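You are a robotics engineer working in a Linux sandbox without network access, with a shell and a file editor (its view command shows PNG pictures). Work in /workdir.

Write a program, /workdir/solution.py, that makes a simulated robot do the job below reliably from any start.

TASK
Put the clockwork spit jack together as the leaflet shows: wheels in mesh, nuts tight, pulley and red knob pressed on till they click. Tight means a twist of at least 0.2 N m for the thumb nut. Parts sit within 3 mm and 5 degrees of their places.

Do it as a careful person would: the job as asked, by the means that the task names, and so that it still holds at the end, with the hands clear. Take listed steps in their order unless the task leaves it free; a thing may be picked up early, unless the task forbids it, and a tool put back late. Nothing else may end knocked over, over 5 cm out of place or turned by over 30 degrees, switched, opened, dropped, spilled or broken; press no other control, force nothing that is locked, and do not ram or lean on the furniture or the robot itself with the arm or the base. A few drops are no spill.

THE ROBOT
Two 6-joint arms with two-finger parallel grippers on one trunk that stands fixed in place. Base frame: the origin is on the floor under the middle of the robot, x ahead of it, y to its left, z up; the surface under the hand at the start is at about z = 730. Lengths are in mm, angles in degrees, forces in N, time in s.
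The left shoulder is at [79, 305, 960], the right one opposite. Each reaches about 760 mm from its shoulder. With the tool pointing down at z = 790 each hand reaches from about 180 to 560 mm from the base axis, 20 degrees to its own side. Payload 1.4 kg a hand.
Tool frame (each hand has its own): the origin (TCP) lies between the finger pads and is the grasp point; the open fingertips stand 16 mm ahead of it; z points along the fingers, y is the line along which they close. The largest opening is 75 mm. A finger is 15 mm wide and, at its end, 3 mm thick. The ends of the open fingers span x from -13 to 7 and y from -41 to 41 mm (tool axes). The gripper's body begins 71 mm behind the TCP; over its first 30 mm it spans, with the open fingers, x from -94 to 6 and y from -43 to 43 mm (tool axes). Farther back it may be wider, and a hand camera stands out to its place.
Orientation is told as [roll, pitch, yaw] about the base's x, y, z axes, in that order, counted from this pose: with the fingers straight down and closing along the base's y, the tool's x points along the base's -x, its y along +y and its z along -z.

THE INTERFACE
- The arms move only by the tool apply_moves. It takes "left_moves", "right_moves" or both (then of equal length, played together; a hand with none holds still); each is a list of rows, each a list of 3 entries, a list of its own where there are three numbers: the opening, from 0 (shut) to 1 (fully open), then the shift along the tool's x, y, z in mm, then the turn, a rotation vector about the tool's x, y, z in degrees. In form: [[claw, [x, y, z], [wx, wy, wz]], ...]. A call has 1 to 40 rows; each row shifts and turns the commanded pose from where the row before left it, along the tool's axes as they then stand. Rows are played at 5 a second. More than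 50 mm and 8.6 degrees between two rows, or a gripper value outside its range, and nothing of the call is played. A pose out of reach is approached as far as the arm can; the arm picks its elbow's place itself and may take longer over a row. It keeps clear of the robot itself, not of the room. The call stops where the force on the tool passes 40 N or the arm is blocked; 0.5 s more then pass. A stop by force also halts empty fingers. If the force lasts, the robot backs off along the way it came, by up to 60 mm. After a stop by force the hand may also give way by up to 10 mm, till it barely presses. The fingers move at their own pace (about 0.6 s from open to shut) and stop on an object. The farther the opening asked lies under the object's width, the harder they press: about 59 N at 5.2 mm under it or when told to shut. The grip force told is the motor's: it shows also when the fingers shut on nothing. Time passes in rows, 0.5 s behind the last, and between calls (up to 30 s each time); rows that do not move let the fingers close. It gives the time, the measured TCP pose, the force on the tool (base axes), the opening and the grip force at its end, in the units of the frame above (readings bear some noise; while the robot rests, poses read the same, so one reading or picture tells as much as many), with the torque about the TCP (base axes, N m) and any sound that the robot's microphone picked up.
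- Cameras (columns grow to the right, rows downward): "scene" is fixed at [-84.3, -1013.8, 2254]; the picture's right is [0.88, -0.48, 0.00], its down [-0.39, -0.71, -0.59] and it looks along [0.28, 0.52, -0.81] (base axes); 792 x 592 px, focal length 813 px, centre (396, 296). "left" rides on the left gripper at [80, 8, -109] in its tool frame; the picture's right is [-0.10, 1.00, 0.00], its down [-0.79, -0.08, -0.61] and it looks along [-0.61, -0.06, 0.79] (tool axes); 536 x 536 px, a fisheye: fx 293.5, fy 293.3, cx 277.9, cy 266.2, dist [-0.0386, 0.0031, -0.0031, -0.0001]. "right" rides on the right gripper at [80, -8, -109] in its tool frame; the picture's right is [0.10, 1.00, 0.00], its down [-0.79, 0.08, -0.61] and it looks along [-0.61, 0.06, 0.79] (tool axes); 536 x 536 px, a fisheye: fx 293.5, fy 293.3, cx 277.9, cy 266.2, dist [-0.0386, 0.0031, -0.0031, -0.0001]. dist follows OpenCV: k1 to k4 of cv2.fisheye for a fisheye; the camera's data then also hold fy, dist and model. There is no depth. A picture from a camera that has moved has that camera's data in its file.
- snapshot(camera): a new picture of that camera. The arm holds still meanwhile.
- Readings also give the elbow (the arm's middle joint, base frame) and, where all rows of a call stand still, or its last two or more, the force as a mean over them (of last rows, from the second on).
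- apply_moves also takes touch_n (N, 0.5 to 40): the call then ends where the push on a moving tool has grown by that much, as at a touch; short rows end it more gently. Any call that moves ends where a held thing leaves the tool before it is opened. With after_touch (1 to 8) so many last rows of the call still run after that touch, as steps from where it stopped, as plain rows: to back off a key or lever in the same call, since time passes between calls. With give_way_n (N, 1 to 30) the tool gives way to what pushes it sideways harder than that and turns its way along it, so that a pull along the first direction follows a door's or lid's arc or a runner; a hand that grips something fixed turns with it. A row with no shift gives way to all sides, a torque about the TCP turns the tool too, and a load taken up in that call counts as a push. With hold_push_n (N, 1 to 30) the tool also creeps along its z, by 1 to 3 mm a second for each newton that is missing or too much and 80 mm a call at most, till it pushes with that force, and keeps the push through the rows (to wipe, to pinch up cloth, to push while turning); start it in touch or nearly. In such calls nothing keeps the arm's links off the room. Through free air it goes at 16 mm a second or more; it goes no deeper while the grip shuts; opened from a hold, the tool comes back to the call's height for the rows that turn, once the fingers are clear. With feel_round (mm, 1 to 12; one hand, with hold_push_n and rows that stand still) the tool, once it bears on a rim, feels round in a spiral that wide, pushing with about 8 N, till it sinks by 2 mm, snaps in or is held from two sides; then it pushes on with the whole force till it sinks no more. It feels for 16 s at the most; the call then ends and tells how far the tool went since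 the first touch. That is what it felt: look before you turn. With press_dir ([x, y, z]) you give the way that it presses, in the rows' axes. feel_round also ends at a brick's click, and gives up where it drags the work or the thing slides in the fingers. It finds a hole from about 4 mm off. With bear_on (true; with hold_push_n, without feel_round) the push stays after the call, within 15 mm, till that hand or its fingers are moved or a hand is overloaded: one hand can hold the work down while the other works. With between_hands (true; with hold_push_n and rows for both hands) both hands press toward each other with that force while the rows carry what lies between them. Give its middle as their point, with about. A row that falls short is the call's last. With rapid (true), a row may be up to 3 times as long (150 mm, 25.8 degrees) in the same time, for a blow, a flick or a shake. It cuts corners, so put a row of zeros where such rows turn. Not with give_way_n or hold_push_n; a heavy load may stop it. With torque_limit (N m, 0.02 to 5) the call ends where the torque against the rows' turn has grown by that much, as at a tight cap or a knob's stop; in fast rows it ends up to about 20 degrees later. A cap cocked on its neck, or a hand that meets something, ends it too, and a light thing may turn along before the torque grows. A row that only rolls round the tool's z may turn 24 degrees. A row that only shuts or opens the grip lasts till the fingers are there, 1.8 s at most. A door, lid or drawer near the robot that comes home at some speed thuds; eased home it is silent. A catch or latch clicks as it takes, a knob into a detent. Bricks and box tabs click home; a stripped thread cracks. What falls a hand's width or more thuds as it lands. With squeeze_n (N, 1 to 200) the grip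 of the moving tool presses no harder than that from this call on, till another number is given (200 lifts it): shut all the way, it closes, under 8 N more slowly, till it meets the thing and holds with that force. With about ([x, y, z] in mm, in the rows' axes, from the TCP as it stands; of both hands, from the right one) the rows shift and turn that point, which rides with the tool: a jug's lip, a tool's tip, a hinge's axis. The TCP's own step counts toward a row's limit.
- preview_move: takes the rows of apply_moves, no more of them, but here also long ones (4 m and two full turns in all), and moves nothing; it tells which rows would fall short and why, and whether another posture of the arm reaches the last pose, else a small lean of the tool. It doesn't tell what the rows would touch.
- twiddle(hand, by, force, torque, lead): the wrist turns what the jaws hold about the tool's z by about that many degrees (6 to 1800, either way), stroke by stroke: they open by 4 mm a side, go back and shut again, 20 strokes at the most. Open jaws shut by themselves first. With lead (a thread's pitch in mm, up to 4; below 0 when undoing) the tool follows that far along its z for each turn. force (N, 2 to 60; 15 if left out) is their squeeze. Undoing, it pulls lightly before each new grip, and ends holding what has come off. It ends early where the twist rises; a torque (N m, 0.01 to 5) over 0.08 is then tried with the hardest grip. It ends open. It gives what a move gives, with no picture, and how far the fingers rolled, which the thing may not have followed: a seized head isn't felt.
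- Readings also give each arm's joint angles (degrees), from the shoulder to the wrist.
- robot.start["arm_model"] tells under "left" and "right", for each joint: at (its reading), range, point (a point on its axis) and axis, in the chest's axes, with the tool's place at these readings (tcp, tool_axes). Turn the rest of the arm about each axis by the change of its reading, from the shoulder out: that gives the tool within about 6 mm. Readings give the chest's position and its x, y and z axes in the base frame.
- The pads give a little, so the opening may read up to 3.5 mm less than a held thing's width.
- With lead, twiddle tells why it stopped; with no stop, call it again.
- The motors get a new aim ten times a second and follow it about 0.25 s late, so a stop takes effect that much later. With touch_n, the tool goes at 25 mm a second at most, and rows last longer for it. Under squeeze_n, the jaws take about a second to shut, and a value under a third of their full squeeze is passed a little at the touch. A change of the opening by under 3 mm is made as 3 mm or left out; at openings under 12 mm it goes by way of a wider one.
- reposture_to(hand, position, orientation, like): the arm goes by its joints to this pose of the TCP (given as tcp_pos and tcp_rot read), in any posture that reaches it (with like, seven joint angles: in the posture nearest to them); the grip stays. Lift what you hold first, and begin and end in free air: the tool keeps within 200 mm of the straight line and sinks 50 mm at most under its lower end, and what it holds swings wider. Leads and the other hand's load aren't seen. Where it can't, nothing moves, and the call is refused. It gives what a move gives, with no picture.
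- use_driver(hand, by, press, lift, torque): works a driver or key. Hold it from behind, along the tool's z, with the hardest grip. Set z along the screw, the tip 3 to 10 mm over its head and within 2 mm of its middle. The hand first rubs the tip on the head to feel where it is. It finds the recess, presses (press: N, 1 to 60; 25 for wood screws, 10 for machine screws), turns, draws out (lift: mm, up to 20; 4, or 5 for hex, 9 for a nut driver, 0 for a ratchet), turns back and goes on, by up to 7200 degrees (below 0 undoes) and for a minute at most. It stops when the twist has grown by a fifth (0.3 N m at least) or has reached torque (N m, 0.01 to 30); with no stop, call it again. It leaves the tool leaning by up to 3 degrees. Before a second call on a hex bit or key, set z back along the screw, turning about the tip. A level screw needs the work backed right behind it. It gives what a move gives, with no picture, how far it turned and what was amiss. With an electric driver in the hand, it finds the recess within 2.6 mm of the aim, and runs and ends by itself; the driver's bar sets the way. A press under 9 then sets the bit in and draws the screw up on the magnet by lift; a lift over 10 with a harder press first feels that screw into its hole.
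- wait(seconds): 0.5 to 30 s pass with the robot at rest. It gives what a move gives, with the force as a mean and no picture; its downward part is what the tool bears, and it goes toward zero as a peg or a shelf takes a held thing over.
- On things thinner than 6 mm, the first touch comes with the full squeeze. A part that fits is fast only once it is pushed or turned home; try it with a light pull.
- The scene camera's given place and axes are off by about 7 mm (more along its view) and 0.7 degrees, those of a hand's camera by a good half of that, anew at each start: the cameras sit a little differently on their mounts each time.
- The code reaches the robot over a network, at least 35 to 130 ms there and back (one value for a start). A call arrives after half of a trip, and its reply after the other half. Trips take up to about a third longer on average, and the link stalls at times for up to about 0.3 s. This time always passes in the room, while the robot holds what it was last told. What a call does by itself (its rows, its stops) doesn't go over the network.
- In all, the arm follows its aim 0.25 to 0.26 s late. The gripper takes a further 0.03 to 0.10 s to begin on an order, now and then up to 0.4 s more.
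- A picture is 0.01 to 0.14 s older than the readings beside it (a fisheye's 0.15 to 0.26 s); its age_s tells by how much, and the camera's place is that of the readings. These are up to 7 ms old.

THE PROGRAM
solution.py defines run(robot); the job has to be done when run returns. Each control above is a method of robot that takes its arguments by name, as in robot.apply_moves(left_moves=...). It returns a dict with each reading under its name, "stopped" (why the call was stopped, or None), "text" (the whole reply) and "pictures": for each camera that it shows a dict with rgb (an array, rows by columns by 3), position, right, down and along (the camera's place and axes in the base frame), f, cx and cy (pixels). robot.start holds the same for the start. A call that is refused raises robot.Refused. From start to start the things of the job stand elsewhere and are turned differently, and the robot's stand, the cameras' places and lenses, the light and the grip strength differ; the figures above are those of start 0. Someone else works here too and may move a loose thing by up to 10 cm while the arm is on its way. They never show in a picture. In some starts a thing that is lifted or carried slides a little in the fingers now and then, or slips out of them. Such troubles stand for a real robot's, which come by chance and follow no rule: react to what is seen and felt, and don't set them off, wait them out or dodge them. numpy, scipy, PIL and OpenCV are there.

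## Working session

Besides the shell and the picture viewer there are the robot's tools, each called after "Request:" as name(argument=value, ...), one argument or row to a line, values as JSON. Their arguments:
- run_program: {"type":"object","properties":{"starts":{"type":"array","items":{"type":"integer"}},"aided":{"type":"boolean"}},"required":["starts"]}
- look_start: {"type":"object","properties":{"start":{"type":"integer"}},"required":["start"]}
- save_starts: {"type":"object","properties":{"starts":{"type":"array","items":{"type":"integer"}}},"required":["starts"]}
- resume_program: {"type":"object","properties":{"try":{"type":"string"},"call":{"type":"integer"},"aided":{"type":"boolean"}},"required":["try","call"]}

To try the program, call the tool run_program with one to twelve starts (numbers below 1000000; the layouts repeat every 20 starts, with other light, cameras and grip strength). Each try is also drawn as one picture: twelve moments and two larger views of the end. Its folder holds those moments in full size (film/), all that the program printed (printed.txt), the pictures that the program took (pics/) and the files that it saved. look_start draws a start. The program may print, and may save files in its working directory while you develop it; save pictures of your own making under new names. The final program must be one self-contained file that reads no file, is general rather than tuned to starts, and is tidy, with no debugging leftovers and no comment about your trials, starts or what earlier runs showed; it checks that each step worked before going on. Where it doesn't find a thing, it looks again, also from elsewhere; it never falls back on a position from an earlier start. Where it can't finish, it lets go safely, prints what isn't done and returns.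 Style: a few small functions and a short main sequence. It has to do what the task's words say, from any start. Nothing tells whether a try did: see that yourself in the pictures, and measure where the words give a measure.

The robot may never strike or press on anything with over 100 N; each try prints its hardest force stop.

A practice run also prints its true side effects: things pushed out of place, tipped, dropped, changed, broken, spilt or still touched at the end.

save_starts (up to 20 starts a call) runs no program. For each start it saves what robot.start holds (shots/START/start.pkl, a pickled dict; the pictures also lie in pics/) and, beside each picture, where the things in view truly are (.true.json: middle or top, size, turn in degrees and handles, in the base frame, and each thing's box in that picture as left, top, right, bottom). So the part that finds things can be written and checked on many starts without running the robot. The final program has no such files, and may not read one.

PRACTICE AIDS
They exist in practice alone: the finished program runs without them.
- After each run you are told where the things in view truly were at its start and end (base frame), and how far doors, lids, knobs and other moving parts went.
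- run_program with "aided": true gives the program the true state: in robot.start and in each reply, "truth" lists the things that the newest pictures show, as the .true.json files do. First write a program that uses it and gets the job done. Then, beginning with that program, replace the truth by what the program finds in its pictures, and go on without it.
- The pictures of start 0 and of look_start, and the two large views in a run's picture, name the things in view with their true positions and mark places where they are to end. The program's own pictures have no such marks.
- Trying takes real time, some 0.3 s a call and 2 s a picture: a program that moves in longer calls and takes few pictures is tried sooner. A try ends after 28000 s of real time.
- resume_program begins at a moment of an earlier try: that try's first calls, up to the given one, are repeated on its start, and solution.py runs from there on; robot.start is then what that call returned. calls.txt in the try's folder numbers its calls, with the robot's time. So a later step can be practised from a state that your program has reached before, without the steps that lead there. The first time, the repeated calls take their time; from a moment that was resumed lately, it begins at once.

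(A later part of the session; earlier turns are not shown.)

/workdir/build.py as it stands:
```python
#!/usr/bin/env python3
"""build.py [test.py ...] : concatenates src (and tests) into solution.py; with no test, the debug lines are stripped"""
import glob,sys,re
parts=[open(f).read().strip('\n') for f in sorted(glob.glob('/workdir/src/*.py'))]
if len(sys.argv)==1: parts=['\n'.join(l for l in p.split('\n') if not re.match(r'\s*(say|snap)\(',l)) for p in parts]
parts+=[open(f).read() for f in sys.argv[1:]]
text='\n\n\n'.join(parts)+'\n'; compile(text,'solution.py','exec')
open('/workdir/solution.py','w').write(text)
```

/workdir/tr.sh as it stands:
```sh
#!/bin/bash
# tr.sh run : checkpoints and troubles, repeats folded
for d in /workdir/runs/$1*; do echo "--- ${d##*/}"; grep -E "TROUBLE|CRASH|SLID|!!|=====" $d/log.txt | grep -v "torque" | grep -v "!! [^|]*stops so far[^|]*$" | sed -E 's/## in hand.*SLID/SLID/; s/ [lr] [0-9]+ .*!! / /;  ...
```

```bash
cd /workdir && python3 build.py t/common.py && wc -l solution.py src/*
```

```text
  2111 solution.py
    12 src/05_head.py
    99 src/10_geometry.py
   122 src/20_shapes.py
    68 src/25_models.py
    77 src/27_kinds.py
   108 src/30_views.py
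   222 src/40_arm.py
    27 src/50_fit.py
    98 src/55_calib.py
   159 src/57_find.py
   209 src/60_bench.py
   232 src/62_look.py
   108 src/65_plan.py
   152 src/70_handle.py
   220 src/75_seat.py
    77 src/80_main.py
    14 src/90_run.py
  4115 total
```

Request:
run_program(
  starts=[24,27,31,39,34,38],
  aided=false,
)

```text
start 24: the program ran to its end; ended at 3101 s after 1364 calls; force stops 0; side effects: none; picture: runs/043_start24/film.png
truly, at the start (base frame, mm): jack frame middle [606.0, -73.0, 790.0], turned -90.0 degrees; spring barrel middle [629.0, 107.0, 769.0], turned 107.0 degrees; large wheel middle [569.0, 197.0, 777.0], turned -90.0 degrees; small wheel middle [564.0, 279.0, 769.0], turned -90.0 degrees; fan fly middle [472.0, 405.0, 739.0], turned 177.0 degrees; steel pillar middle [434.0, 45.0, 737.0], turned -92.0 degrees; steel pillar middle [633.0, 302.0, 770.0], turned 62.0 degrees; steel pillar middle [427.0, 284.0, 737.0], turned -89.0 degrees; brass bridge middle [634.0, -399.0, 776.0], turned -90.0 degrees; ratchet middle [491.0, 112.0, 746.0], turned -154.0 degrees; steel pawl middle [479.0, 301.0, 746.0], turned 157.0 degrees; winding key middle [508.0, -495.0, 763.0], turned -109.0 degrees; bronze bell middle [456.0, -49.0, 753.0], turned 115.0 degrees; thumb nut middle [543.0, -223.0, 749.0], turned 105.0 degrees; thumb nut middle [474.0, -131.0, 749.0], turned -5.0 degrees; thumb nut middle [520.0, -359.0, 749.0], turned -37.0 degrees
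truly, at the end (base frame, mm): jack frame middle [310.0, -4.0, 778.0], turned -90.0 degrees; spring barrel middle [310.0, 49.0, 771.0], turned -28.0 degrees; large wheel middle [319.0, 9.0, 779.0], turned -128.0 degrees; small wheel middle [304.0, -22.0, 770.0], turned 161.0 degrees; fan fly middle [316.0, -51.0, 771.0], turned 16.0 degrees; steel pillar middle [270.0, 84.0, 771.0], turned -60.0 degrees; steel pillar middle [311.0, -93.0, 771.0], turned -2.0 degrees; steel pillar middle [349.0, 85.0, 771.0], turned -117.0 degrees; brass bridge middle [310.0, -5.0, 821.0], turned -90.0 degrees; ratchet middle [310.0, 49.0, 808.0], turned -179.0 degrees; steel pawl middle [299.0, 69.0, 808.0], turned -115.0 degrees; winding key middle [310.0, 49.0, 834.0], turned 91.0 degrees; bronze bell middle [310.0, -48.0, 823.0], turned 117.0 degrees; thumb nut middle [270.0, 84.0, 811.0], turned 162.0 degrees; thumb nut middle [350.0, 85.0, 811.0], turned -64.0 degrees; thumb nut middle [311.0, -94.0, 811.0], turned -52.0 degrees

start 27: the program ran to its end; ended at 2660 s after 1216 calls; force stops 0; side effects: none; picture: runs/043_start27/film.png
truly, at the start (base frame, mm): jack frame middle [641.0, -74.0, 790.0], turned 88.0 degrees; spring barrel middle [673.0, 123.0, 769.0], turned -6.0 degrees; large wheel middle [483.0, 195.0, 777.0], turned 94.0 degrees; small wheel middle [650.0, 276.0, 769.0], turned 128.0 degrees; fan fly middle [470.0, 340.0, 769.0], turned 171.0 degrees; steel pillar middle [646.0, 216.0, 770.0], turned -46.0 degrees; steel pillar middle [572.0, 290.0, 770.0], turned 47.0 degrees; steel pillar middle [466.0, 3.0, 770.0], turned 78.0 degrees; brass bridge middle [625.0, -407.0, 776.0], turned -90.0 degrees; ratchet middle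 [521.0, 292.0, 746.0], turned 101.0 degrees; steel pawl middle [485.0, -44.0, 746.0], turned 125.0 degrees; winding key middle [544.0, -152.0, 763.0], turned 94.0 degrees; bronze bell middle [476.0, -118.0, 757.0], turned -41.0 degrees; thumb nut middle [445.0, -274.0, 743.0], turned -87.0 degrees; thumb nut middle [539.0, -42.0, 749.0], turned -178.0 degrees; thumb nut middle [478.0, -220.0, 749.0], turned 28.0 degrees
truly, at the end (base frame, mm): jack frame middle [316.0, 4.0, 778.0], turned -90.0 degrees; spring barrel middle [317.0, 57.0, 771.0], turned -29.0 degrees; large wheel middle [326.0, 17.0, 779.0], turned 34.0 degrees; fan fly middle [322.0, -43.0, 771.0], turned 120.0 degrees; steel pillar middle [316.0, -86.0, 771.0], turned -96.0 degrees; steel pillar middle [276.0, 92.0, 771.0], turned 16.0 degrees; steel pillar middle [357.0, 92.0, 771.0], turned 87.0 degrees; brass bridge middle [317.0, 3.0, 821.0], turned -90.0 degrees; ratchet middle [316.0, 57.0, 808.0], turned 1.0 degrees; steel pawl middle [305.0, 77.0, 808.0], turned -116.0 degrees; winding key middle [317.0, 57.0, 834.0], turned 91.0 degrees; bronze bell middle [317.0, -41.0, 823.0], turned -23.0 degrees; thumb nut middle [317.0, -86.0, 811.0], turned 92.0 degrees; thumb nut middle [356.0, 92.0, 811.0], turned 123.0 degrees; thumb nut middle [276.0, 92.0, 811.0], turned 154.0 degrees; boxwood pulley middle [326.0, 17.0, 812.0], turned -171.0 degrees

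start 31: the program ran to its end; ended at 3521 s after 1483 calls; force stops 0; side effects: none; picture: runs/043_start31/film.png
truly, at the start (base frame, mm): jack frame middle [606.0, -73.0, 790.0], turned -90.0 degrees; spring barrel middle [589.0, 105.0, 769.0], turned -90.0 degrees; large wheel middle [544.0, 202.0, 777.0], turned -15.0 degrees; small wheel middle [671.0, 207.0, 769.0], turned -152.0 degrees; fan fly middle [642.0, 321.0, 769.0], turned 132.0 degrees; steel pillar middle [482.0, -120.0, 770.0], turned -23.0 degrees; steel pillar middle [521.0, 66.0, 770.0], turned -125.0 degrees; steel pillar middle [455.0, 67.0, 758.0], turned 74.0 degrees; brass bridge middle [634.0, -399.0, 776.0], turned -90.0 degrees; ratchet middle [519.0, 339.0, 746.0], turned -88.0 degrees; steel pawl middle [458.0, 117.0, 734.0], turned -81.0 degrees; winding key middle [438.0, -487.0, 736.0], turned -88.0 degrees; bronze bell middle [566.0, -243.0, 757.0], turned -90.0 degrees; thumb nut middle [497.0, 12.0, 749.0], turned 90.0 degrees; thumb nut middle [482.0, -61.0, 749.0], turned 180.0 degrees; thumb nut middle [499.0, -384.0, 749.0], turned -144.0 degrees
truly, at the end (base frame, mm): jack frame middle [311.0, 3.0, 778.0], turned -94.0 degrees; spring barrel middle [315.0, 56.0, 771.0], turned -144.0 degrees; large wheel middle [321.0, 16.0, 779.0], turned -60.0 degrees; small wheel middle [302.0, -14.0, 770.0], turned 105.0 degrees; fan fly middle [312.0, -44.0, 771.0], turned 11.0 degrees; steel pillar middle [304.0, -87.0, 771.0], turned 42.0 degrees; steel pillar middle [277.0, 94.0, 771.0], turned 160.0 degrees; steel pillar middle [358.0, 88.0, 771.0], turned 78.0 degrees; brass bridge middle [311.0, 3.0, 821.0], turned -95.0 degrees; ratchet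 middle [315.0, 56.0, 808.0], turned 176.0 degrees; steel pawl middle [305.0, 77.0, 808.0], turned -115.0 degrees; winding key middle [331.0, 87.0, 819.0], turned 10.0 degrees; bronze bell middle [566.0, -243.0, 757.0], turned -90.0 degrees; thumb nut middle [357.0, 88.0, 811.0], turned 103.0 degrees; thumb nut middle [277.0, 94.0, 811.0], turned -87.0 degrees; thumb nut middle [304.0, -86.0, 811.0], turned -106.0 degrees
Not done, as a key is nowhere to be seen: key, pulley, bell, red knob

start 39: the program ran to its end; ended at 2291 s after 1077 calls; force stops 0; side effects: none; picture: runs/043_start39/film.png
truly, at the start (base frame, mm): jack frame middle [556.0, -23.0, 790.0], turned -90.0 degrees; spring barrel middle [539.0, 155.0, 769.0], turned -90.0 degrees; large wheel middle [466.0, 368.0, 777.0], turned -92.0 degrees; small wheel middle [576.0, 326.0, 769.0], turned -116.0 degrees; fan fly middle [597.0, 402.0, 769.0], turned 36.0 degrees; steel pillar middle [602.0, 202.0, 770.0], turned -91.0 degrees; steel pillar middle [456.0, 218.0, 770.0], turned 143.0 degrees; steel pillar middle [475.0, 426.0, 758.0], turned 175.0 degrees; brass bridge middle [584.0, -349.0, 776.0], turned -90.0 degrees; ratchet middle [442.0, 163.0, 746.0], turned 137.0 degrees; steel pawl middle [432.0, 33.0, 746.0], turned -44.0 degrees; winding key middle [461.0, -450.0, 763.0], turned 155.0 degrees; bronze bell middle [478.0, -347.0, 757.0], turned -98.0 degrees; thumb nut middle [428.0, -226.0, 749.0], turned 2.0 degrees; thumb nut middle [423.0, -129.0, 749.0], turned 166.0 degrees; thumb nut middle [409.0, -28.0, 742.0], turned 136.0 degrees
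truly, at the end (base frame, mm): jack frame middle [294.0, -2.0, 778.0], turned -90.0 degrees; spring barrel middle [295.0, 51.0, 771.0], turned -139.0 degrees; large wheel middle [303.0, 11.0, 779.0], turned 173.0 degrees; small wheel middle [287.0, -20.0, 770.0], turned 126.0 degrees; steel pillar middle [255.0, 86.0, 771.0], turned -162.0 degrees; steel pillar middle [335.0, 87.0, 771.0], turned 117.0 degrees; steel pillar middle [294.0, -92.0, 771.0], turned 117.0 degrees; brass bridge middle [294.0, -3.0, 821.0], turned -90.0 degrees; ratchet middle [294.0, 51.0, 808.0], turned 90.0 degrees; steel pawl middle [284.0, 71.0, 808.0], turned -115.0 degrees; bronze bell middle [294.0, -46.0, 823.0], turned -39.0 degrees; thumb nut middle [294.0, -92.0, 811.0], turned 73.0 degrees; thumb nut middle [255.0, 86.0, 811.0], turned -174.0 degrees; thumb nut middle [335.0, 86.0, 811.0], turned -150.0 degrees; bell knob middle [294.0, -46.0, 846.0], turned -160.0 degrees

start 34: the program ran to its end; ended at 3062 s after 1324 calls; force stops 0; side effects: none; picture: runs/043_start34/film.png
truly, at the start (base frame, mm): jack frame middle [556.0, 27.0, 790.0], turned -90.0 degrees; spring barrel middle [539.0, 205.0, 769.0], turned -90.0 degrees; large wheel middle [591.0, 310.0, 777.0], turned -24.0 degrees; small wheel middle [488.0, 308.0, 769.0], turned 19.0 degrees; fan fly middle [491.0, 477.0, 758.0], turned -32.0 degrees; steel pillar middle [414.0, 474.0, 758.0], turned 72.0 degrees; steel pillar middle [459.0, 120.0, 770.0], turned 137.0 degrees; steel pillar middle [478.0, 171.0, 770.0], turned -120.0 degrees; brass bridge middle [584.0, -299.0, 776.0], turned -90.0 degrees; ratchet middle [571.0, 425.0, 746.0], turned 56.0 degrees; steel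 pawl middle [437.0, 43.0, 746.0], turned -155.0 degrees; winding key middle [440.0, -449.0, 736.0], turned 20.0 degrees; bronze bell middle [449.0, -98.0, 757.0], turned 9.0 degrees; thumb nut middle [493.0, -222.0, 749.0], turned -136.0 degrees; thumb nut middle [404.0, -221.0, 737.0], turned -1.0 degrees; thumb nut middle [457.0, -362.0, 749.0], turned -105.0 degrees
truly, at the end (base frame, mm): jack frame middle [324.0, 14.0, 778.0], turned -97.0 degrees; spring barrel middle [331.0, 67.0, 771.0], turned -120.0 degrees; large wheel middle [335.0, 27.0, 779.0], turned -113.0 degrees; small wheel middle [315.0, -3.0, 770.0], turned -113.0 degrees; fan fly middle [323.0, -32.0, 771.0], turned -52.0 degrees; steel pillar middle [313.0, -75.0, 771.0], turned 5.0 degrees; steel pillar middle [375.0, 97.0, 771.0], turned 109.0 degrees; steel pillar middle [295.0, 107.0, 771.0], turned -162.0 degrees; brass bridge middle [324.0, 13.0, 821.0], turned -97.0 degrees; ratchet middle [330.0, 67.0, 808.0], turned -96.0 degrees; steel pawl middle [322.0, 88.0, 808.0], turned -123.0 degrees; winding key middle [331.0, 67.0, 834.0], turned 83.0 degrees; bronze bell middle [318.0, -30.0, 823.0], turned 7.0 degrees; thumb nut middle [295.0, 107.0, 811.0], turned -12.0 degrees; thumb nut middle [375.0, 97.0, 811.0], turned -34.0 degrees; thumb nut middle [313.0, -75.0, 811.0], turned -54.0 degrees

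start 38: the program ran to its end; ended at 2161 s after 1009 calls; force stops 0; side effects: none; picture: runs/043_start38/film.png
truly, at the start (base frame, mm): jack frame middle [556.0, -73.0, 790.0], turned -90.0 degrees; spring barrel middle [598.0, 121.0, 769.0], turned -154.0 degrees; large wheel middle [607.0, 221.0, 777.0], turned -147.0 degrees; small wheel middle [497.0, 73.0, 769.0], turned -86.0 degrees; fan fly middle [577.0, 338.0, 769.0], turned -33.0 degrees; steel pillar middle [536.0, 287.0, 770.0], turned -84.0 degrees; steel pillar middle [551.0, 380.0, 758.0], turned 100.0 degrees; steel pillar middle [501.0, 336.0, 770.0], turned -118.0 degrees; brass bridge middle [584.0, -399.0, 776.0], turned -90.0 degrees; ratchet middle [429.0, 114.0, 746.0], turned -42.0 degrees; steel pawl middle [462.0, -142.0, 746.0], turned -113.0 degrees; winding key middle [455.0, -545.0, 736.0], turned 179.0 degrees; bronze bell middle [516.0, -243.0, 757.0], turned -90.0 degrees; thumb nut middle [458.0, -277.0, 752.0], turned -149.0 degrees; thumb nut middle [453.0, -408.0, 749.0], turned -178.0 degrees; thumb nut middle [446.0, -341.0, 749.0], turned -90.0 degrees
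truly, at the end (base frame, mm): jack frame middle [301.0, -21.0, 778.0], turned -90.0 degrees; spring barrel middle [301.0, 32.0, 771.0], turned 156.0 degrees; large wheel middle [310.0, -8.0, 779.0], turned 136.0 degrees; steel pillar middle [341.0, 67.0, 771.0], turned -42.0 degrees; steel pillar middle [301.0, -111.0, 771.0], turned 52.0 degrees; steel pillar middle [262.0, 68.0, 771.0], turned 176.0 degrees; brass bridge middle [301.0, -22.0, 821.0], turned -91.0 degrees; ratchet middle [301.0, 32.0, 808.0], turned -90.0 degrees; steel pawl middle [291.0, 52.0, 808.0], turned -116.0 degrees; winding key middle [301.0, 32.0, 834.0], turned -90.0 degrees; bronze bell middle [301.0, -65.0, 823.0], turned -59.0 degrees; thumb nut middle [342.0, 67.0, 811.0], turned -92.0 degrees; thumb nut middle [301.0, -111.0, 811.0], turned -131.0 degrees; thumb nut middle [262.0, 67.0, 811.0], turned -61.0 degrees; boxwood pulley middle [310.0, -8.0, 812.0], turned 8.0 degrees; bell knob middle [301.0, -65.0, 846.0], turned 84.0 degrees
```

```bash
cd /workdir && ./tr.sh 043 | cut -c1-220
```

```text
--- 043_start24
bring_frame[136] s0[163] <[177] stopped in row 34 (left hand): the held thing left the tool; the> <[178] the spring barrel has slipped out of the fingers> s1[220] <[228] the fingers don't get round the large wheel> s2[26
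--- 043_start27
bring_frame[135] s0[181] s1[222] s2[247] s3[280] s4[319] s5[351] s6[381] s7[408] s8[464] s9[565] s10[687] <[745] stopped in row 14 (right hand): the held thing left the tool; th> <[746] the thumb nut has slipped out of t
--- 043_start31
bring_frame[135] s0[165] s1[196] s2[221] s3[245] s4[275] <[284] SLID> s5[321] s6[347] s7[376] s8[424] s9[536] s10[658] s11[816] s12[842] <[850] the fingers don't get round the pawl> s13[895] <[972] the key isn't where it
--- 043_start34
bring_frame[134] <[149] stopped in row 40 (right hand): the arm was blocked; the command> <[150] travel [141.1 21.9 32.5 -4.3 4.8 -0. ]> <[154] travel [13.1 15.3 13.8 3.1 -3.1 -0.2]> <[165] the frame isn't where it was> 
--- 043_start38
bring_frame[135] s0[157] s1[193] s2[221] s3[246] s4[284] s5[311] s6[338] s7[366] s8[397] s9[502] s10[625] s11[774] s12[804] s13[833] s14[927] <[954] snap> s15[958] s16[979] <[1003] snap> finished[1009] 
--- 043_start39
bring_frame[134] s0[159] s1[190] s2[211] s3[239] s4[263] s5[290] s6[319] <[330] stopped in row 6 (left hand): the held thing left the tool; the> <[331] the pillar has slipped out of the fingers> s7[370] s8[418] s9[570] s
```

```bash
cd /workdir && cat src/70_handle.py src/75_seat.py src/80_main.py src/90_run.py
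```

```text
# ---------------------------------------------------------------- picking up and putting down

IN_HAND = np.array([2.0, 0.5, 1.0, 0.7, 1.5, 1.0])    # doubts on a held part's pose, in the tool's axes
SLID = np.array([3.0, 0.5, 3.0, 0.7, 6.0, 1.0])


def between_pads(held, grasp):
    """A part's pose in the tool's axes once the pads have squared it."""
    held = pose(R=swing(held[:3, :3] @ grasp.T[:3, 1], np.array([0, 1.0, 0]))) @ held
    return pose([0, -carry(held, grasp.T[:3, 3])[1], 0]) @ held


def in_hand(arm, view):
    """Measures how a part lies in the fingers, where it may have slid."""
    kind, tool, expected = arm.thing.kind, arm.tool(), arm.part
    clue = Evidence(view, carry(expected, kind.shape.middle), (), cell_for(kind))
    slides = np.array(list(product(range(-6, 7, 2), range(-8, 13, 2), range(-18, 19, 6))))
    poses = np.array([tool @ pose([x, 0, z], turn([0, 1, 0], tilt)) @ arm.held for x, z, tilt in slides])
    slid = poses[np.argmax(clue.support(kind, poses)[:, SHIFT, SHIFT] * (1 - np.linalg.norm(slides / [60, 100, 150], axis=1)))]
    tried = []
    for guess, spread, usual in (expected, IN_HAND, 1.8), (slid, SLID, 1):
        T, share, _ = fit(kind.shape, guess, [view], trust_about(guess, tool, spread))
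        tried.append((usual * (share * max(clue.support(kind, T[None])[0, SHIFT, SHIFT], 0) + 25), T))
    say('in hand', *[(round(m / u - 25), gap(inverse(tool) @ T, arm.held)) for (m, T), u in zip(tried, (1.8, 1))], 'SLID' * int(tried[1][0] > tried[0][0]))
    T = max(tried, key=lambda pair: pair[0])[1]
    snap(view, carry(T, kind.shape.middle), kind.shape.radius + 20, [(kind.shape, T)], 'hand')
    arm.held = inverse(tool) @ T


def approach(bench, arm, thing, grasp):
    """Brings the open hand over a part and makes sure of its pose."""
    tool = arm.wish = thing.T @ grasp.T
    rise = max(25, carry(thing.T, thing.shape.corners)[:, 2].max() + 8 - carry(tool, fingers(0).corners)[:, 2].min())
    bench.go(arm, eased(arm, raised(tool, rise)), bench.relief().opening_at(tool, grasp.width))
    view = arm.look()
    merit, T = confirm(bench, thing, [view])
    say('approach', thing.kind.name, arm.side, round(merit), T is not None and gap(T, thing.T), grasp.width, grasp.T[:3, 3], grasp.T[:3, 2])
    snap(view, thing.middle, thing.shape.radius + 25, [(thing.shape, thing.T if T is None else T)], f'pick {merit:.0f}')
    if merit < LIKELY / 2 or thing.kind.apart(T, thing.T)[0] > max(6, thing.shape.radius / 10):
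        thing.sure = False
        raise Stuck(f"the {thing.kind.name} isn't where it was")
    thing.T = T


def pick(bench, arm, thing, grasp):
    """Takes a part up till it hangs clear."""
    approach(bench, arm, thing, grasp)
    tool, thing.sure = eased(arm, thing.T @ grasp.T, drawn=0), False
    if thing is bench.frame or footing(bench.frame.T, thing.middle) > 0:
        thing.origin = thing.T
    beside = eased(arm, bench.relief().way_in(tool, arm.width), drawn=0)
    say('way in', (beside - tool)[:3, 3])
    arm.move(raised(beside, 14), 8)
    if np.linalg.norm(arm.settle(raised(beside, 12), 1.5)) > 8 or arm.move(beside, 4) or np.linalg.norm(arm.settle(tool, 1.5, tries=3)) > 5:
        say('at', (tool - arm.tool())[:3, 3], arm.bias)
        raise Stuck(f"the fingers don't get round the {thing.kind.name}")
    say('at', (tool - arm.tool())[:3, 3], arm.bias)
    arm.grip(0, squeeze_n=60)
    if abs(arm.width + 1.5 - grasp.width) > 3.5:
        raise Stuck(f"the fingers missed the {thing.kind.name}")
    bench.things.remove(thing)
    arm.thing, arm.held, thing.clicked = thing, between_pads(inverse(arm.tool()) @ thing.T, grasp), False
    if thing is not bench.frame:    # which is too heavy to be held still at arm's length
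        arm.move(eased(arm, raised(tool, bench.relief().rise(*thing.body))), 6)
        in_hand(arm, arm.look())


def steer(arm, goal, offset, step=3.0):
    """Moves a held part toward an offset from a pose; gives the offset that it gets to."""
    arm.move(pose(offset) @ goal @ inverse(arm.held), step)
    return (arm.part - goal)[:3, 3]


def withdraw(bench, arm, rise):
    """Opens the fingers, draws them out from under whatever overhangs them, and lifts the hand."""
    arm.grip(bench.relief().opening_at(arm.tool(), arm.width + 1.5))
    if arm.tool()[2, 2] > -0.8 and bench.relief().hand_room(arm.tool()[None], arm.width)[0] < -3:
        arm.move(eased(arm, raised(arm.tool() @ pose([0, 0, -30]), 2)), 6)
    arm.move(eased(arm, raised(arm.tool(), rise)), 6)


def let_go(bench, arm, T):
    """Eases off and leaves a part, which is taken to be at this pose."""
    thing, arm.thing = arm.thing, None
    arm.relax()
    thing.T = T
    bench.things.append(thing)
    withdraw(bench, arm, max(25, carry(T, thing.shape.corners)[:, 2].max() + 6 - carry(arm.tool(), fingers(0).corners)[:, 2].min()))


def put_down(bench, arm, end):
    """Sets a held part down on the table or the mat."""
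    bench.go(arm, raised(end, 20) @ inverse(arm.held))
    in_hand(arm, arm.look())
    end = arm.thing.kind.nearest(end, arm.part)
    steer(arm, end, 8 * UP, 5)
    at = steer(arm, end, -3 * UP, 2)
    if at[2] < -1.5 or arm.force[2] < 1:
        at = steer(arm, end, [*at[:2], at[2] - 4], 2)
    say('down', gap(arm.part, end), arm.force)
    arm.thing.sure = upright(end, 2)
    let_go(bench, arm, pose([*at[:2], 0]) @ end)


def fetch(bench, choose, goal):
    """Takes up a part, if need be by way of other places, so that it can be put at the goal; gives the arm that holds it."""
    for _ in range(5):
        thing = choose()
        if not thing.sure:
            inspect(bench, thing)
        arm, grasp, stops = plan(bench, thing, goal)
        pick(bench, arm, thing, grasp)
        stop, end = next_stop(bench, arm, stops)
        if stop is goal:
            return arm
        put_down(bench, arm, end)
    raise Stuck(f"the {thing.kind.name} doesn't come to lie right")


def unload(bench, arm):
    """Leaves a hand empty and in free air; what it holds goes to a free spot, or back where it came from."""
    thing, arm.push = arm.thing, 0.0
    if thing and arm.width > 1.2:
        with suppress(Stuck):
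            arm.move(eased(arm, raised(arm.tool(), bench.relief().rise(thing.shape, arm.part))), 6)
            thing.T = arm.part
            homes = [Stop(thing.origin @ thing.kind.twins, REGRASP, 25, False)] if thing.origin is not None else []
            put_down(bench, arm, next_stop(bench, arm, [*rests(bench, thing, free_spots(bench, thing), True), *homes])[1])
    if arm.thing and arm.width > 1.2:    # for want of a better place it is lowered till it touches
        with suppress(Stuck):
            arm.move(eased(arm, raised(arm.tool(), TABLE_TOP - carry(arm.part, thing.shape.corners)[:, 2].min())), 5, touch_n=6)
    if arm.thing is bench.frame:
        thing.T = level(arm.part, MAT_TOP)
        bench.things.append(thing)
    elif arm.thing:
        bench.lost[thing.kind] = arm.tool()[:3, 3]
    if thing:
        thing.sure, arm.thing = False, None
    if arm.claw == 0 or bench.relief().hand_room(arm.tool()[None], arm.width)[0] < 8:
        arm.relax()
        withdraw(bench, arm, 40)


def recover(bench):
    """After a mishap: empties the hands, shuns the pose that failed, and makes sure of the frame and of what was lost."""
    for arm in bench.arms:
        arm.shunned, arm.wish = arm.shunned + [arm.wish] * (arm.wish is not None), None
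        unload(bench, arm)
        arm.wish = None
    if not bench.frame.sure:
        find_jack(bench)
    find_missing(bench, list(bench.lost))
# ---------------------------------------------------------------- putting parts on their pegs

PRESSED = pulley, knob
HOME = 2.7     # a part that comes this near to its height is down
TIGHT = 0.42   # the twist on a nut to go for, with the wrist's friction


def seat_pose(frame_pose, seat, yaw=0.0):
    return frame_pose @ pose([*seat.at, seat.height], turn(UP, yaw))


def seat_stop(bench, seat):
    poses = np.concatenate([seat_pose(bench.frame.T, seat, yaw) @ seat.kind.twins for yaw in seat.yaws])
    return Stop(poses, 0.0, bench.relief().rise(seat.kind.shape, poses[0]), True)


def jack_in(bench, view, without=None):
    """The frame's pose as one view shows it; a part to do without counts only as being in the way."""
    jack, blockers = bench.jack(without), [without.body] if without else []
    trust = trust_about(bench.frame.T, view.T, [1.5, 1.5, 1.5, 0.3, 0.3, 0.3])
    spread = np.linalg.inv(trust) + np.diag(np.square([5, 5, 0, 0, 0, 3]))
    T, share, _ = fit(jack, bench.frame.T, [view], np.linalg.inv(spread), (6, 4, 3, 2, 1.5, 1, 1, 0.7, 0.7), blockers)
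    say('jack', round(share, 2), gap(T, bench.frame.T))
    snap(view, bench.frame.middle, 130, [(jack, T), *blockers], f'jack {share:.2f}')
    if share < 0.32:
        bench.frame.sure = False
        raise Stuck("the frame isn't where it was")
    return T


def follow_jack(bench, view, without=None):
    """Takes over where a view shows the jack to stand, but not how aslant; gives the pose as seen."""
    seen = jack_in(bench, view, without)
    bench.move_jack(nudged(bench.frame.T, gap(seen, bench.frame.T) * [1, 1, 1, 0, 0, 1]))
    return seen


def height_over(bench, thing, views):
    """How much higher a part on the jack sits than it should, the share of its edges that the views show there, and its pose."""
    for view in views:
        view.T = bench.frame.T @ inverse(jack_in(bench, view, thing)) @ view.T
    bodies, spread = bench.bodies_near(thing.middle, thing), np.array([0.7, 0.7, 1.5, 0.7, 0.7, 3])
    fits = [fit(thing.shape, raised(thing.T, height), views, spread, (2, 1.5, 1, 0.7), bodies) for height in range(0, 13, 3)]
    T, share, _ = max(fits, key=lambda found: found[1] * (1.3 if (found[0] - thing.T)[2, 3] < HOME else 1))
    say('height', thing.kind.name, len(views), [(round(f[1], 2), (f[0] - thing.T)[2, 3].round(1)) for f in fits], gap(T, thing.T))
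    snap(views[0], thing.middle, thing.shape.radius + 25, [(thing.shape, T)], f'seated {share:.2f}')
    return carry(T - thing.T, thing.shape.corners)[:, 2].max(), share, T


def check_seat(bench, thing, views):
    """Makes sure that a part sits where it is taken to, looking again where the views leave doubt; a nut is taken to be as high as it is seen."""
    height, share, T = height_over(bench, thing, views) if views else (0, 0, None)
    if height > HOME - 0.5 or share < 0.3:
        height, share, T = height_over(bench, thing, look_round(bench, thing.middle, 170))
    if share < 0.2:
        bench.things.remove(thing)
        bench.lost[thing.kind] = thing.middle
        raise Stuck(f"the {thing.kind.name} isn't on its peg")
    if not thing.clicked if thing.kind in PRESSED else height > HOME:
        thing.T, thing.sure, thing.seat = T, True, thing.seat if thing.kind is nut else None
        raise Stuck(f"the {thing.kind.name} sits too high")


def hover(bench, arm, seat):
    """Hangs a held part over its peg and measures both; gives the pose that it is to end in."""
    stop, goal = next_stop(bench, arm, [seat_stop(bench, seat)])
    place = inverse(bench.frame.T) @ goal
    bench.go(arm, eased(arm, raised(goal, stop.rise + 6) @ inverse(arm.held)))
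    view = arm.look()
    in_hand(arm, view)
    arm.thing.T = arm.part
    return seat.kind.nearest(follow_jack(bench, view, arm.thing) @ place, arm.part)


def tap_in(arm, seat, goal):
    """Taps a part on its peg's tip, each time at the likeliest place, till it slips over it; gives its offset from the goal then."""
    tip, errors = raised(goal, seat.lead), np.stack(np.meshgrid(*[np.arange(-6, 6.1, 0.5)] * 3, indexing="ij"), -1)
    along = errors @ unit(tip[:3, 3] - (arm.tool() @ arm.mount())[:3, 3])    # a camera errs most along its line of sight
    odds = (1 + ((errors ** 2).sum(-1) - along ** 2) / 6 + along ** 2 / 24) ** -3.5
    aside = 0.0
    for _ in range(round(20 / seat.catch ** 2) + 8):
        rim = (odds * errors[..., 2]).sum() / odds.sum()
        wish = errors[:, :, 0, :2].reshape(-1, 2)[cv2.GaussianBlur(odds.sum(2), (0, 0), 2).argmax()] + aside
        steer(arm, tip, [*wish, rim + 4])
        arm.settle(pose([*wish, rim + 3]) @ tip @ inverse(arm.held), 1.0, arm.held[:3, 3], 2)
        at = steer(arm, tip, [*wish, rim - 5], 2)
        if at[2] < rim - 1.5:
            at = steer(arm, tip, [*at[:2], rim - 9], 2)
        caught, below = 0.9 * np.exp(-((errors - at)[..., :2] ** 2).sum(-1) ** 2 / seat.catch ** 4) + 0.003, errors[..., 2] - at[2]
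        inside = odds * caught * (1 + (np.minimum(below, 7) - seat.sink) ** 2 / 3) ** -3
        if np.linalg.norm(at[:2] - wish) > 9:
            break
        odds = odds * (1 - caught) * (1 + below ** 2 / 3) ** -3
        say('tap', wish, round(rim, 1), at, arm.force, (inside.sum() / odds.sum()).round(2))
        if inside.sum() > 4 * odds.sum():
            return at + seat.lead * UP
        aside = 2.5 * (inside.sum() > 0.5 * odds.sum() and not aside)    # where it may be in, a tap beside the hole tells the tip's height
        odds += inside
    raise Stuck(f"the {seat.kind.name} doesn't find its peg")


def slide_home(arm, goal, at):
    """Lowers a part along its peg; where it catches, a toothed one is turned to and fro and any other shifted."""
    kind = arm.thing.kind
    toothed = kind in (large_wheel, small_wheel, fly)
    for k in range(13):
        twist = (-1) ** k * ((k + 1) // 2 % 3) * (8 if toothed else {bridge: 1.5, ratchet: 4, key: 4}.get(kind, 0))
        aside, turned = turn(UP, 135 * k)[:2, 0] * min(2 * k, 4) * (not toothed), goal @ pose(R=turn(UP, twist))
        for height in np.r_[np.arange(at[2] - (12 if k == 0 else 5), 6, -12), -4 if k == 0 else -2]:
            at = steer(arm, turned, [*0.7 * at[:2] + aside, height])
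            say('slide', twist, aside, round(height), at, gap(arm.part, goal)[3:], arm.force)
            if at[2] > height + 4:
                break
        if np.linalg.norm(at[:2]) > 12 or at[2] < HOME and (k > 2 or kind is not bridge):
            break
    if np.linalg.norm(at[:2]) > 12 or at[2] > 11:    # from less high it may still drop home once it is let go
        raise Stuck(f"the {kind.name} doesn't go home")


def press_home(arm, goal, at):
    """Presses a part on, harder and harder, till it clicks."""
    for arm.push in range(6, 31, 3):
        at = steer(arm, goal, at - UP)
        say('press', arm.push, at, arm.force)
        if arm.thing.clicked:
            return
    raise Stuck(f"the {arm.thing.kind.name} doesn't click")


def mount(bench, arm, seat):
    """Puts the part in a hand on its seat; a nut only on top of its thread."""
    thing, goal = arm.thing, hover(bench, arm, seat)
    with suppress(Slipped):    # over its peg it may well drop home
        at = tap_in(arm, seat, goal)
        if seat.kind in PRESSED:
            press_home(arm, goal, at)
        elif seat.kind is not nut:
            slide_home(arm, goal, at)
    say('end', gap(arm.part, goal))
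    yaw = heading((inverse(bench.frame.T) @ arm.part)[:3, 0]) if len(seat.yaws) > 1 else seat.yaws[0]
    let_go(bench, arm, raised(seat_pose(bench.frame.T, seat, yaw), (seat.lead - seat.sink) * (seat.kind is nut)))
    thing.seat = seat
    check_seat(bench, thing, [arm.look()])
    return thing


def sweep(bench, arm, thing):
    """The longest run of free tool poses that grip a nut and go clockwise round it, 8 degrees apart."""
    grip, turns = pose([0, 0, 22], FINGERS_DOWN), np.arange(0, 720, 8)
    poses = np.array([thing.T @ pose(R=turn(UP, -angle)) @ grip for angle in turns])
    free = (arm.ease(poses) > 5) & (bench.relief(without=thing).hand_room(poses, 36) > 1.0)
    ends = np.flatnonzero(np.diff(np.r_[0, free, 0])).reshape(-1, 2)
    first, last = ends[np.diff(ends).argmax()] if len(ends) else (0, 0)
    return poses[first:min(last, first + 30)]


def twist_on(arm, thing):
    """The torque about a nut's axis that the hand bears."""
    return arm.torque[2] + np.cross(arm.tool()[:3, 3] - thing.T[:3, 3], arm.force)[2] / 1000


def regrip(arm, poses, squeeze):
    """Turns the open hand back through the poses and shuts it at the first."""
    here = np.argmin([np.linalg.norm(arm.solve(T) - arm.joints) for T in poses])
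    arm.follow([arm.solve(T) for T in poses[here::-1]], free=True)
    if np.linalg.norm(arm.settle(poses[0], 1.5, tries=2)) > 6:
        raise Stuck("the fingers don't get round the nut")
    arm.grip(0, squeeze_n=squeeze)
    if abs(arm.width - 24.5) > 3.5:
        raise Stuck("the fingers missed the nut")


def ease_off(arm):
    arm.relax()
    arm.grip(35)


def tighten(arm, thing, poses):
    """Turns a nut on by small steps, feeling the twist; tells whether it is tight."""
    regrip(arm, poses, 60)
    twists = []
    for angle in range(4, min(8 * len(poses), 81), 4):
        arm.follow([arm.solve(nudged(poses[0], np.r_[0, 0, 0, -angle * UP], thing.T[:3, 3]))])
        twists.append(twist_on(arm, thing))
        if twists[-1] > TIGHT:
            break
    say('tighten', np.round(twists, 2).tolist())
    ease_off(arm)
    return min(twists[-2:]) > 0.75 * TIGHT


def screw_down(bench, thing):
    """Spins a nut down its thread, stroke by stroke, and tightens it."""
    arm = max(bench.arms, key=lambda arm: len(sweep(bench, arm, thing)) - np.linalg.norm(arm.tool()[:3, 3] - thing.middle) / 100)
    if len(poses := sweep(bench, arm, thing)) < 6:
        raise Stuck("there is no room to turn a nut")
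    bench.go(arm, raised(poses[len(poses) // 2], 30), 35)
    follow_jack(bench, arm.look())
    poses, turned, home = sweep(bench, arm, thing), 0, seat_pose(bench.frame.T, thing.seat)
    arm.settle(raised(poses[len(poses) // 2], 15), 1.5)
    arm.move(poses[len(poses) // 2], 4)
    while turned < 9 * 360:
        regrip(arm, poses, 25)
        stopped = arm.follow([arm.solve(raised(T, -1.5 * (turned < 360) - k / 45)) for k, T in enumerate(poses)], torque_limit=0.15)
        stroke = 8 * np.argmin([np.linalg.norm(arm.solve(T) - arm.joints) for T in poses]) + 8
        say('stroke', turned, stroke, stopped, (arm.tool() - poses[0])[:3, 3], arm.force, twist_on(arm, thing).round(2))
        ease_off(arm)
        turned += stroke
        thing.T = raised(thing.T, -min(stroke / 360, (thing.T - home)[2, 3]))
        poses = sweep(bench, arm, thing)
        likely = stopped and (stroke < 40 or (thing.T - home)[2, 3] < 2.5)
        if (likely or turned > 7 * 360) and tighten(arm, thing, poses):
            thing.T = home
            arm.move(raised(arm.tool(), 30), 6)
            return check_seat(bench, thing, [arm.look()])
    arm.move(raised(arm.tool(), 30), 6)
    height, _, T = height_over(bench, thing, look_round(bench, thing.middle, 170))
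    if height > 4.5:
        thing.T, thing.sure, thing.seat = T, False, None
    raise Stuck("a nut doesn't come tight")
# ---------------------------------------------------------------- the job

TRIES, SEARCHES = 8, 3    # how often a step may fail, and a search for a part


def whole_jack():
    return Shape(FRAME.placed(pose()), *[seat.kind.shape.placed(seat_pose(pose(), seat, seat.yaws[0])) for seat in SEATS])


def in_the_way(bench, site):
    """A loose part that would lie too near the jack on this site to be taken up with ease."""
    for thing in bench.loose:
        distance = footing(site, thing.middle) - thing.shape.radius
        if distance < 100:
            plain = taking(bench, bench.relief(), thing.kind, thing.T @ thing.kind.twins)[0].min()
            beside = taking(bench, Relief([bench.mat, Thing(whole_jack(), site), *bench.loose]), thing.kind, thing.T @ thing.kind.twins)[0].min()
            if distance < 12 or beside > plain + REGRASP:
                return thing


def choose_site(bench):
    """The frame's place for the work: on the bare table within easy reach of both hands, with few parts in the way."""
    sites = [pose([x, y, TABLE_TOP], turn(UP, heading(bench.mat.T[:3, 0]) - 90)) for x in range(280, 351, 5) for y in range(-60, 61, 10)]
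    sites = [T for T in sites if 70 - TABLE_HALF[0] < carry(inverse(bench.mat.T), T[:3, 3])[0] < -195]
    return min(sites, key=lambda T: np.linalg.norm(T[:2, 3] - SITE) / 60
               + sum(np.clip((60 - footing(T, thing.middle)) / 30, 0, 1) for thing in bench.loose))


def bring_frame(bench):
    """Clears a place in front of the robot and carries the frame there."""
    site = choose_site(bench)
    while thing := in_the_way(bench, site):
        stops = list(rests(bench, thing, free_spots(bench, thing), False))
        aside = Stop(np.concatenate([stop.poses for stop in stops]), np.concatenate([stop.extra for stop in stops]), 25, False)
        arm = fetch(bench, lambda: thing, aside)
        put_down(bench, arm, next_stop(bench, arm, [aside])[1])
    yaws = np.arange(0, 360, 15)
    poses = np.array([site @ pose(R=turn(UP, yaw)) for yaw in yaws])
    free = (bench.relief(bench.frame).room(poses, FRAME.skin(6.0)) > 4) | (yaws % 180 == 0)
    goal = Stop(poses[free], np.where(yaws % 180, 3 * REGRASP + np.abs(wrap(yaws, 180)) / 10, yaws / 90)[free], 45, False)
    while min(frame.apart(bench.frame.T, T) @ np.array([1, 4]) for T in poses[::12]) > 40:
        arm = fetch(bench, lambda: bench.frame, goal)
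        put_down(bench, arm, next_stop(bench, arm, [goal])[1])
        follow_jack(bench, arm.look())


def part_for(bench, seat):
    """The handiest loose part for a seat."""
    if not any(thing.kind is seat.kind for thing in bench.loose):
        search(bench, seat.kind)
    place = seat_pose(bench.frame.T, seat)[:3, 3]
    return min((thing for thing in bench.loose if thing.kind is seat.kind), key=lambda thing: np.linalg.norm(thing.middle - place))


def fill(bench, seat):
    """Puts a part on a seat and makes it fast."""
    if thing := next((thing for thing in bench.seated if thing.seat == seat), None):
        check_seat(bench, thing, [])
    else:
        thing = mount(bench, fetch(bench, lambda: part_for(bench, seat), seat_stop(bench, seat)), seat)
    if seat.kind is nut:
        screw_down(bench, thing)


def persist(bench, step, *arguments):
    """Does a step, beginning anew with empty hands where something goes amiss."""
    for arm in bench.arms:
        arm.wish, arm.shunned, bench.in_vain = None, [], 0
    for tries in range(TRIES):
        try:
            if tries:
                recover(bench)
            return step(bench, *arguments)
        except Stuck as trouble:
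            say('TROUBLE', trouble)
            if tries == TRIES - 1 or bench.in_vain > SEARCHES:
                raise
def run(robot):
    bench = Bench(robot)
    try:
        get_bearings(bench)
        persist(bench, bring_frame)
        for seat in SEATS:
            persist(bench, fill, seat)
    except (Stuck, robot.Refused) as trouble:
        print(f"Not done, as {trouble}:", ", ".join(seat.kind.name for seat in SEATS if seat not in [thing.seat for thing in bench.seated]))
        with suppress(Stuck):
            recover(bench)
    for arm in bench.arms:
        with suppress(Stuck):
            bench.park(arm)
```

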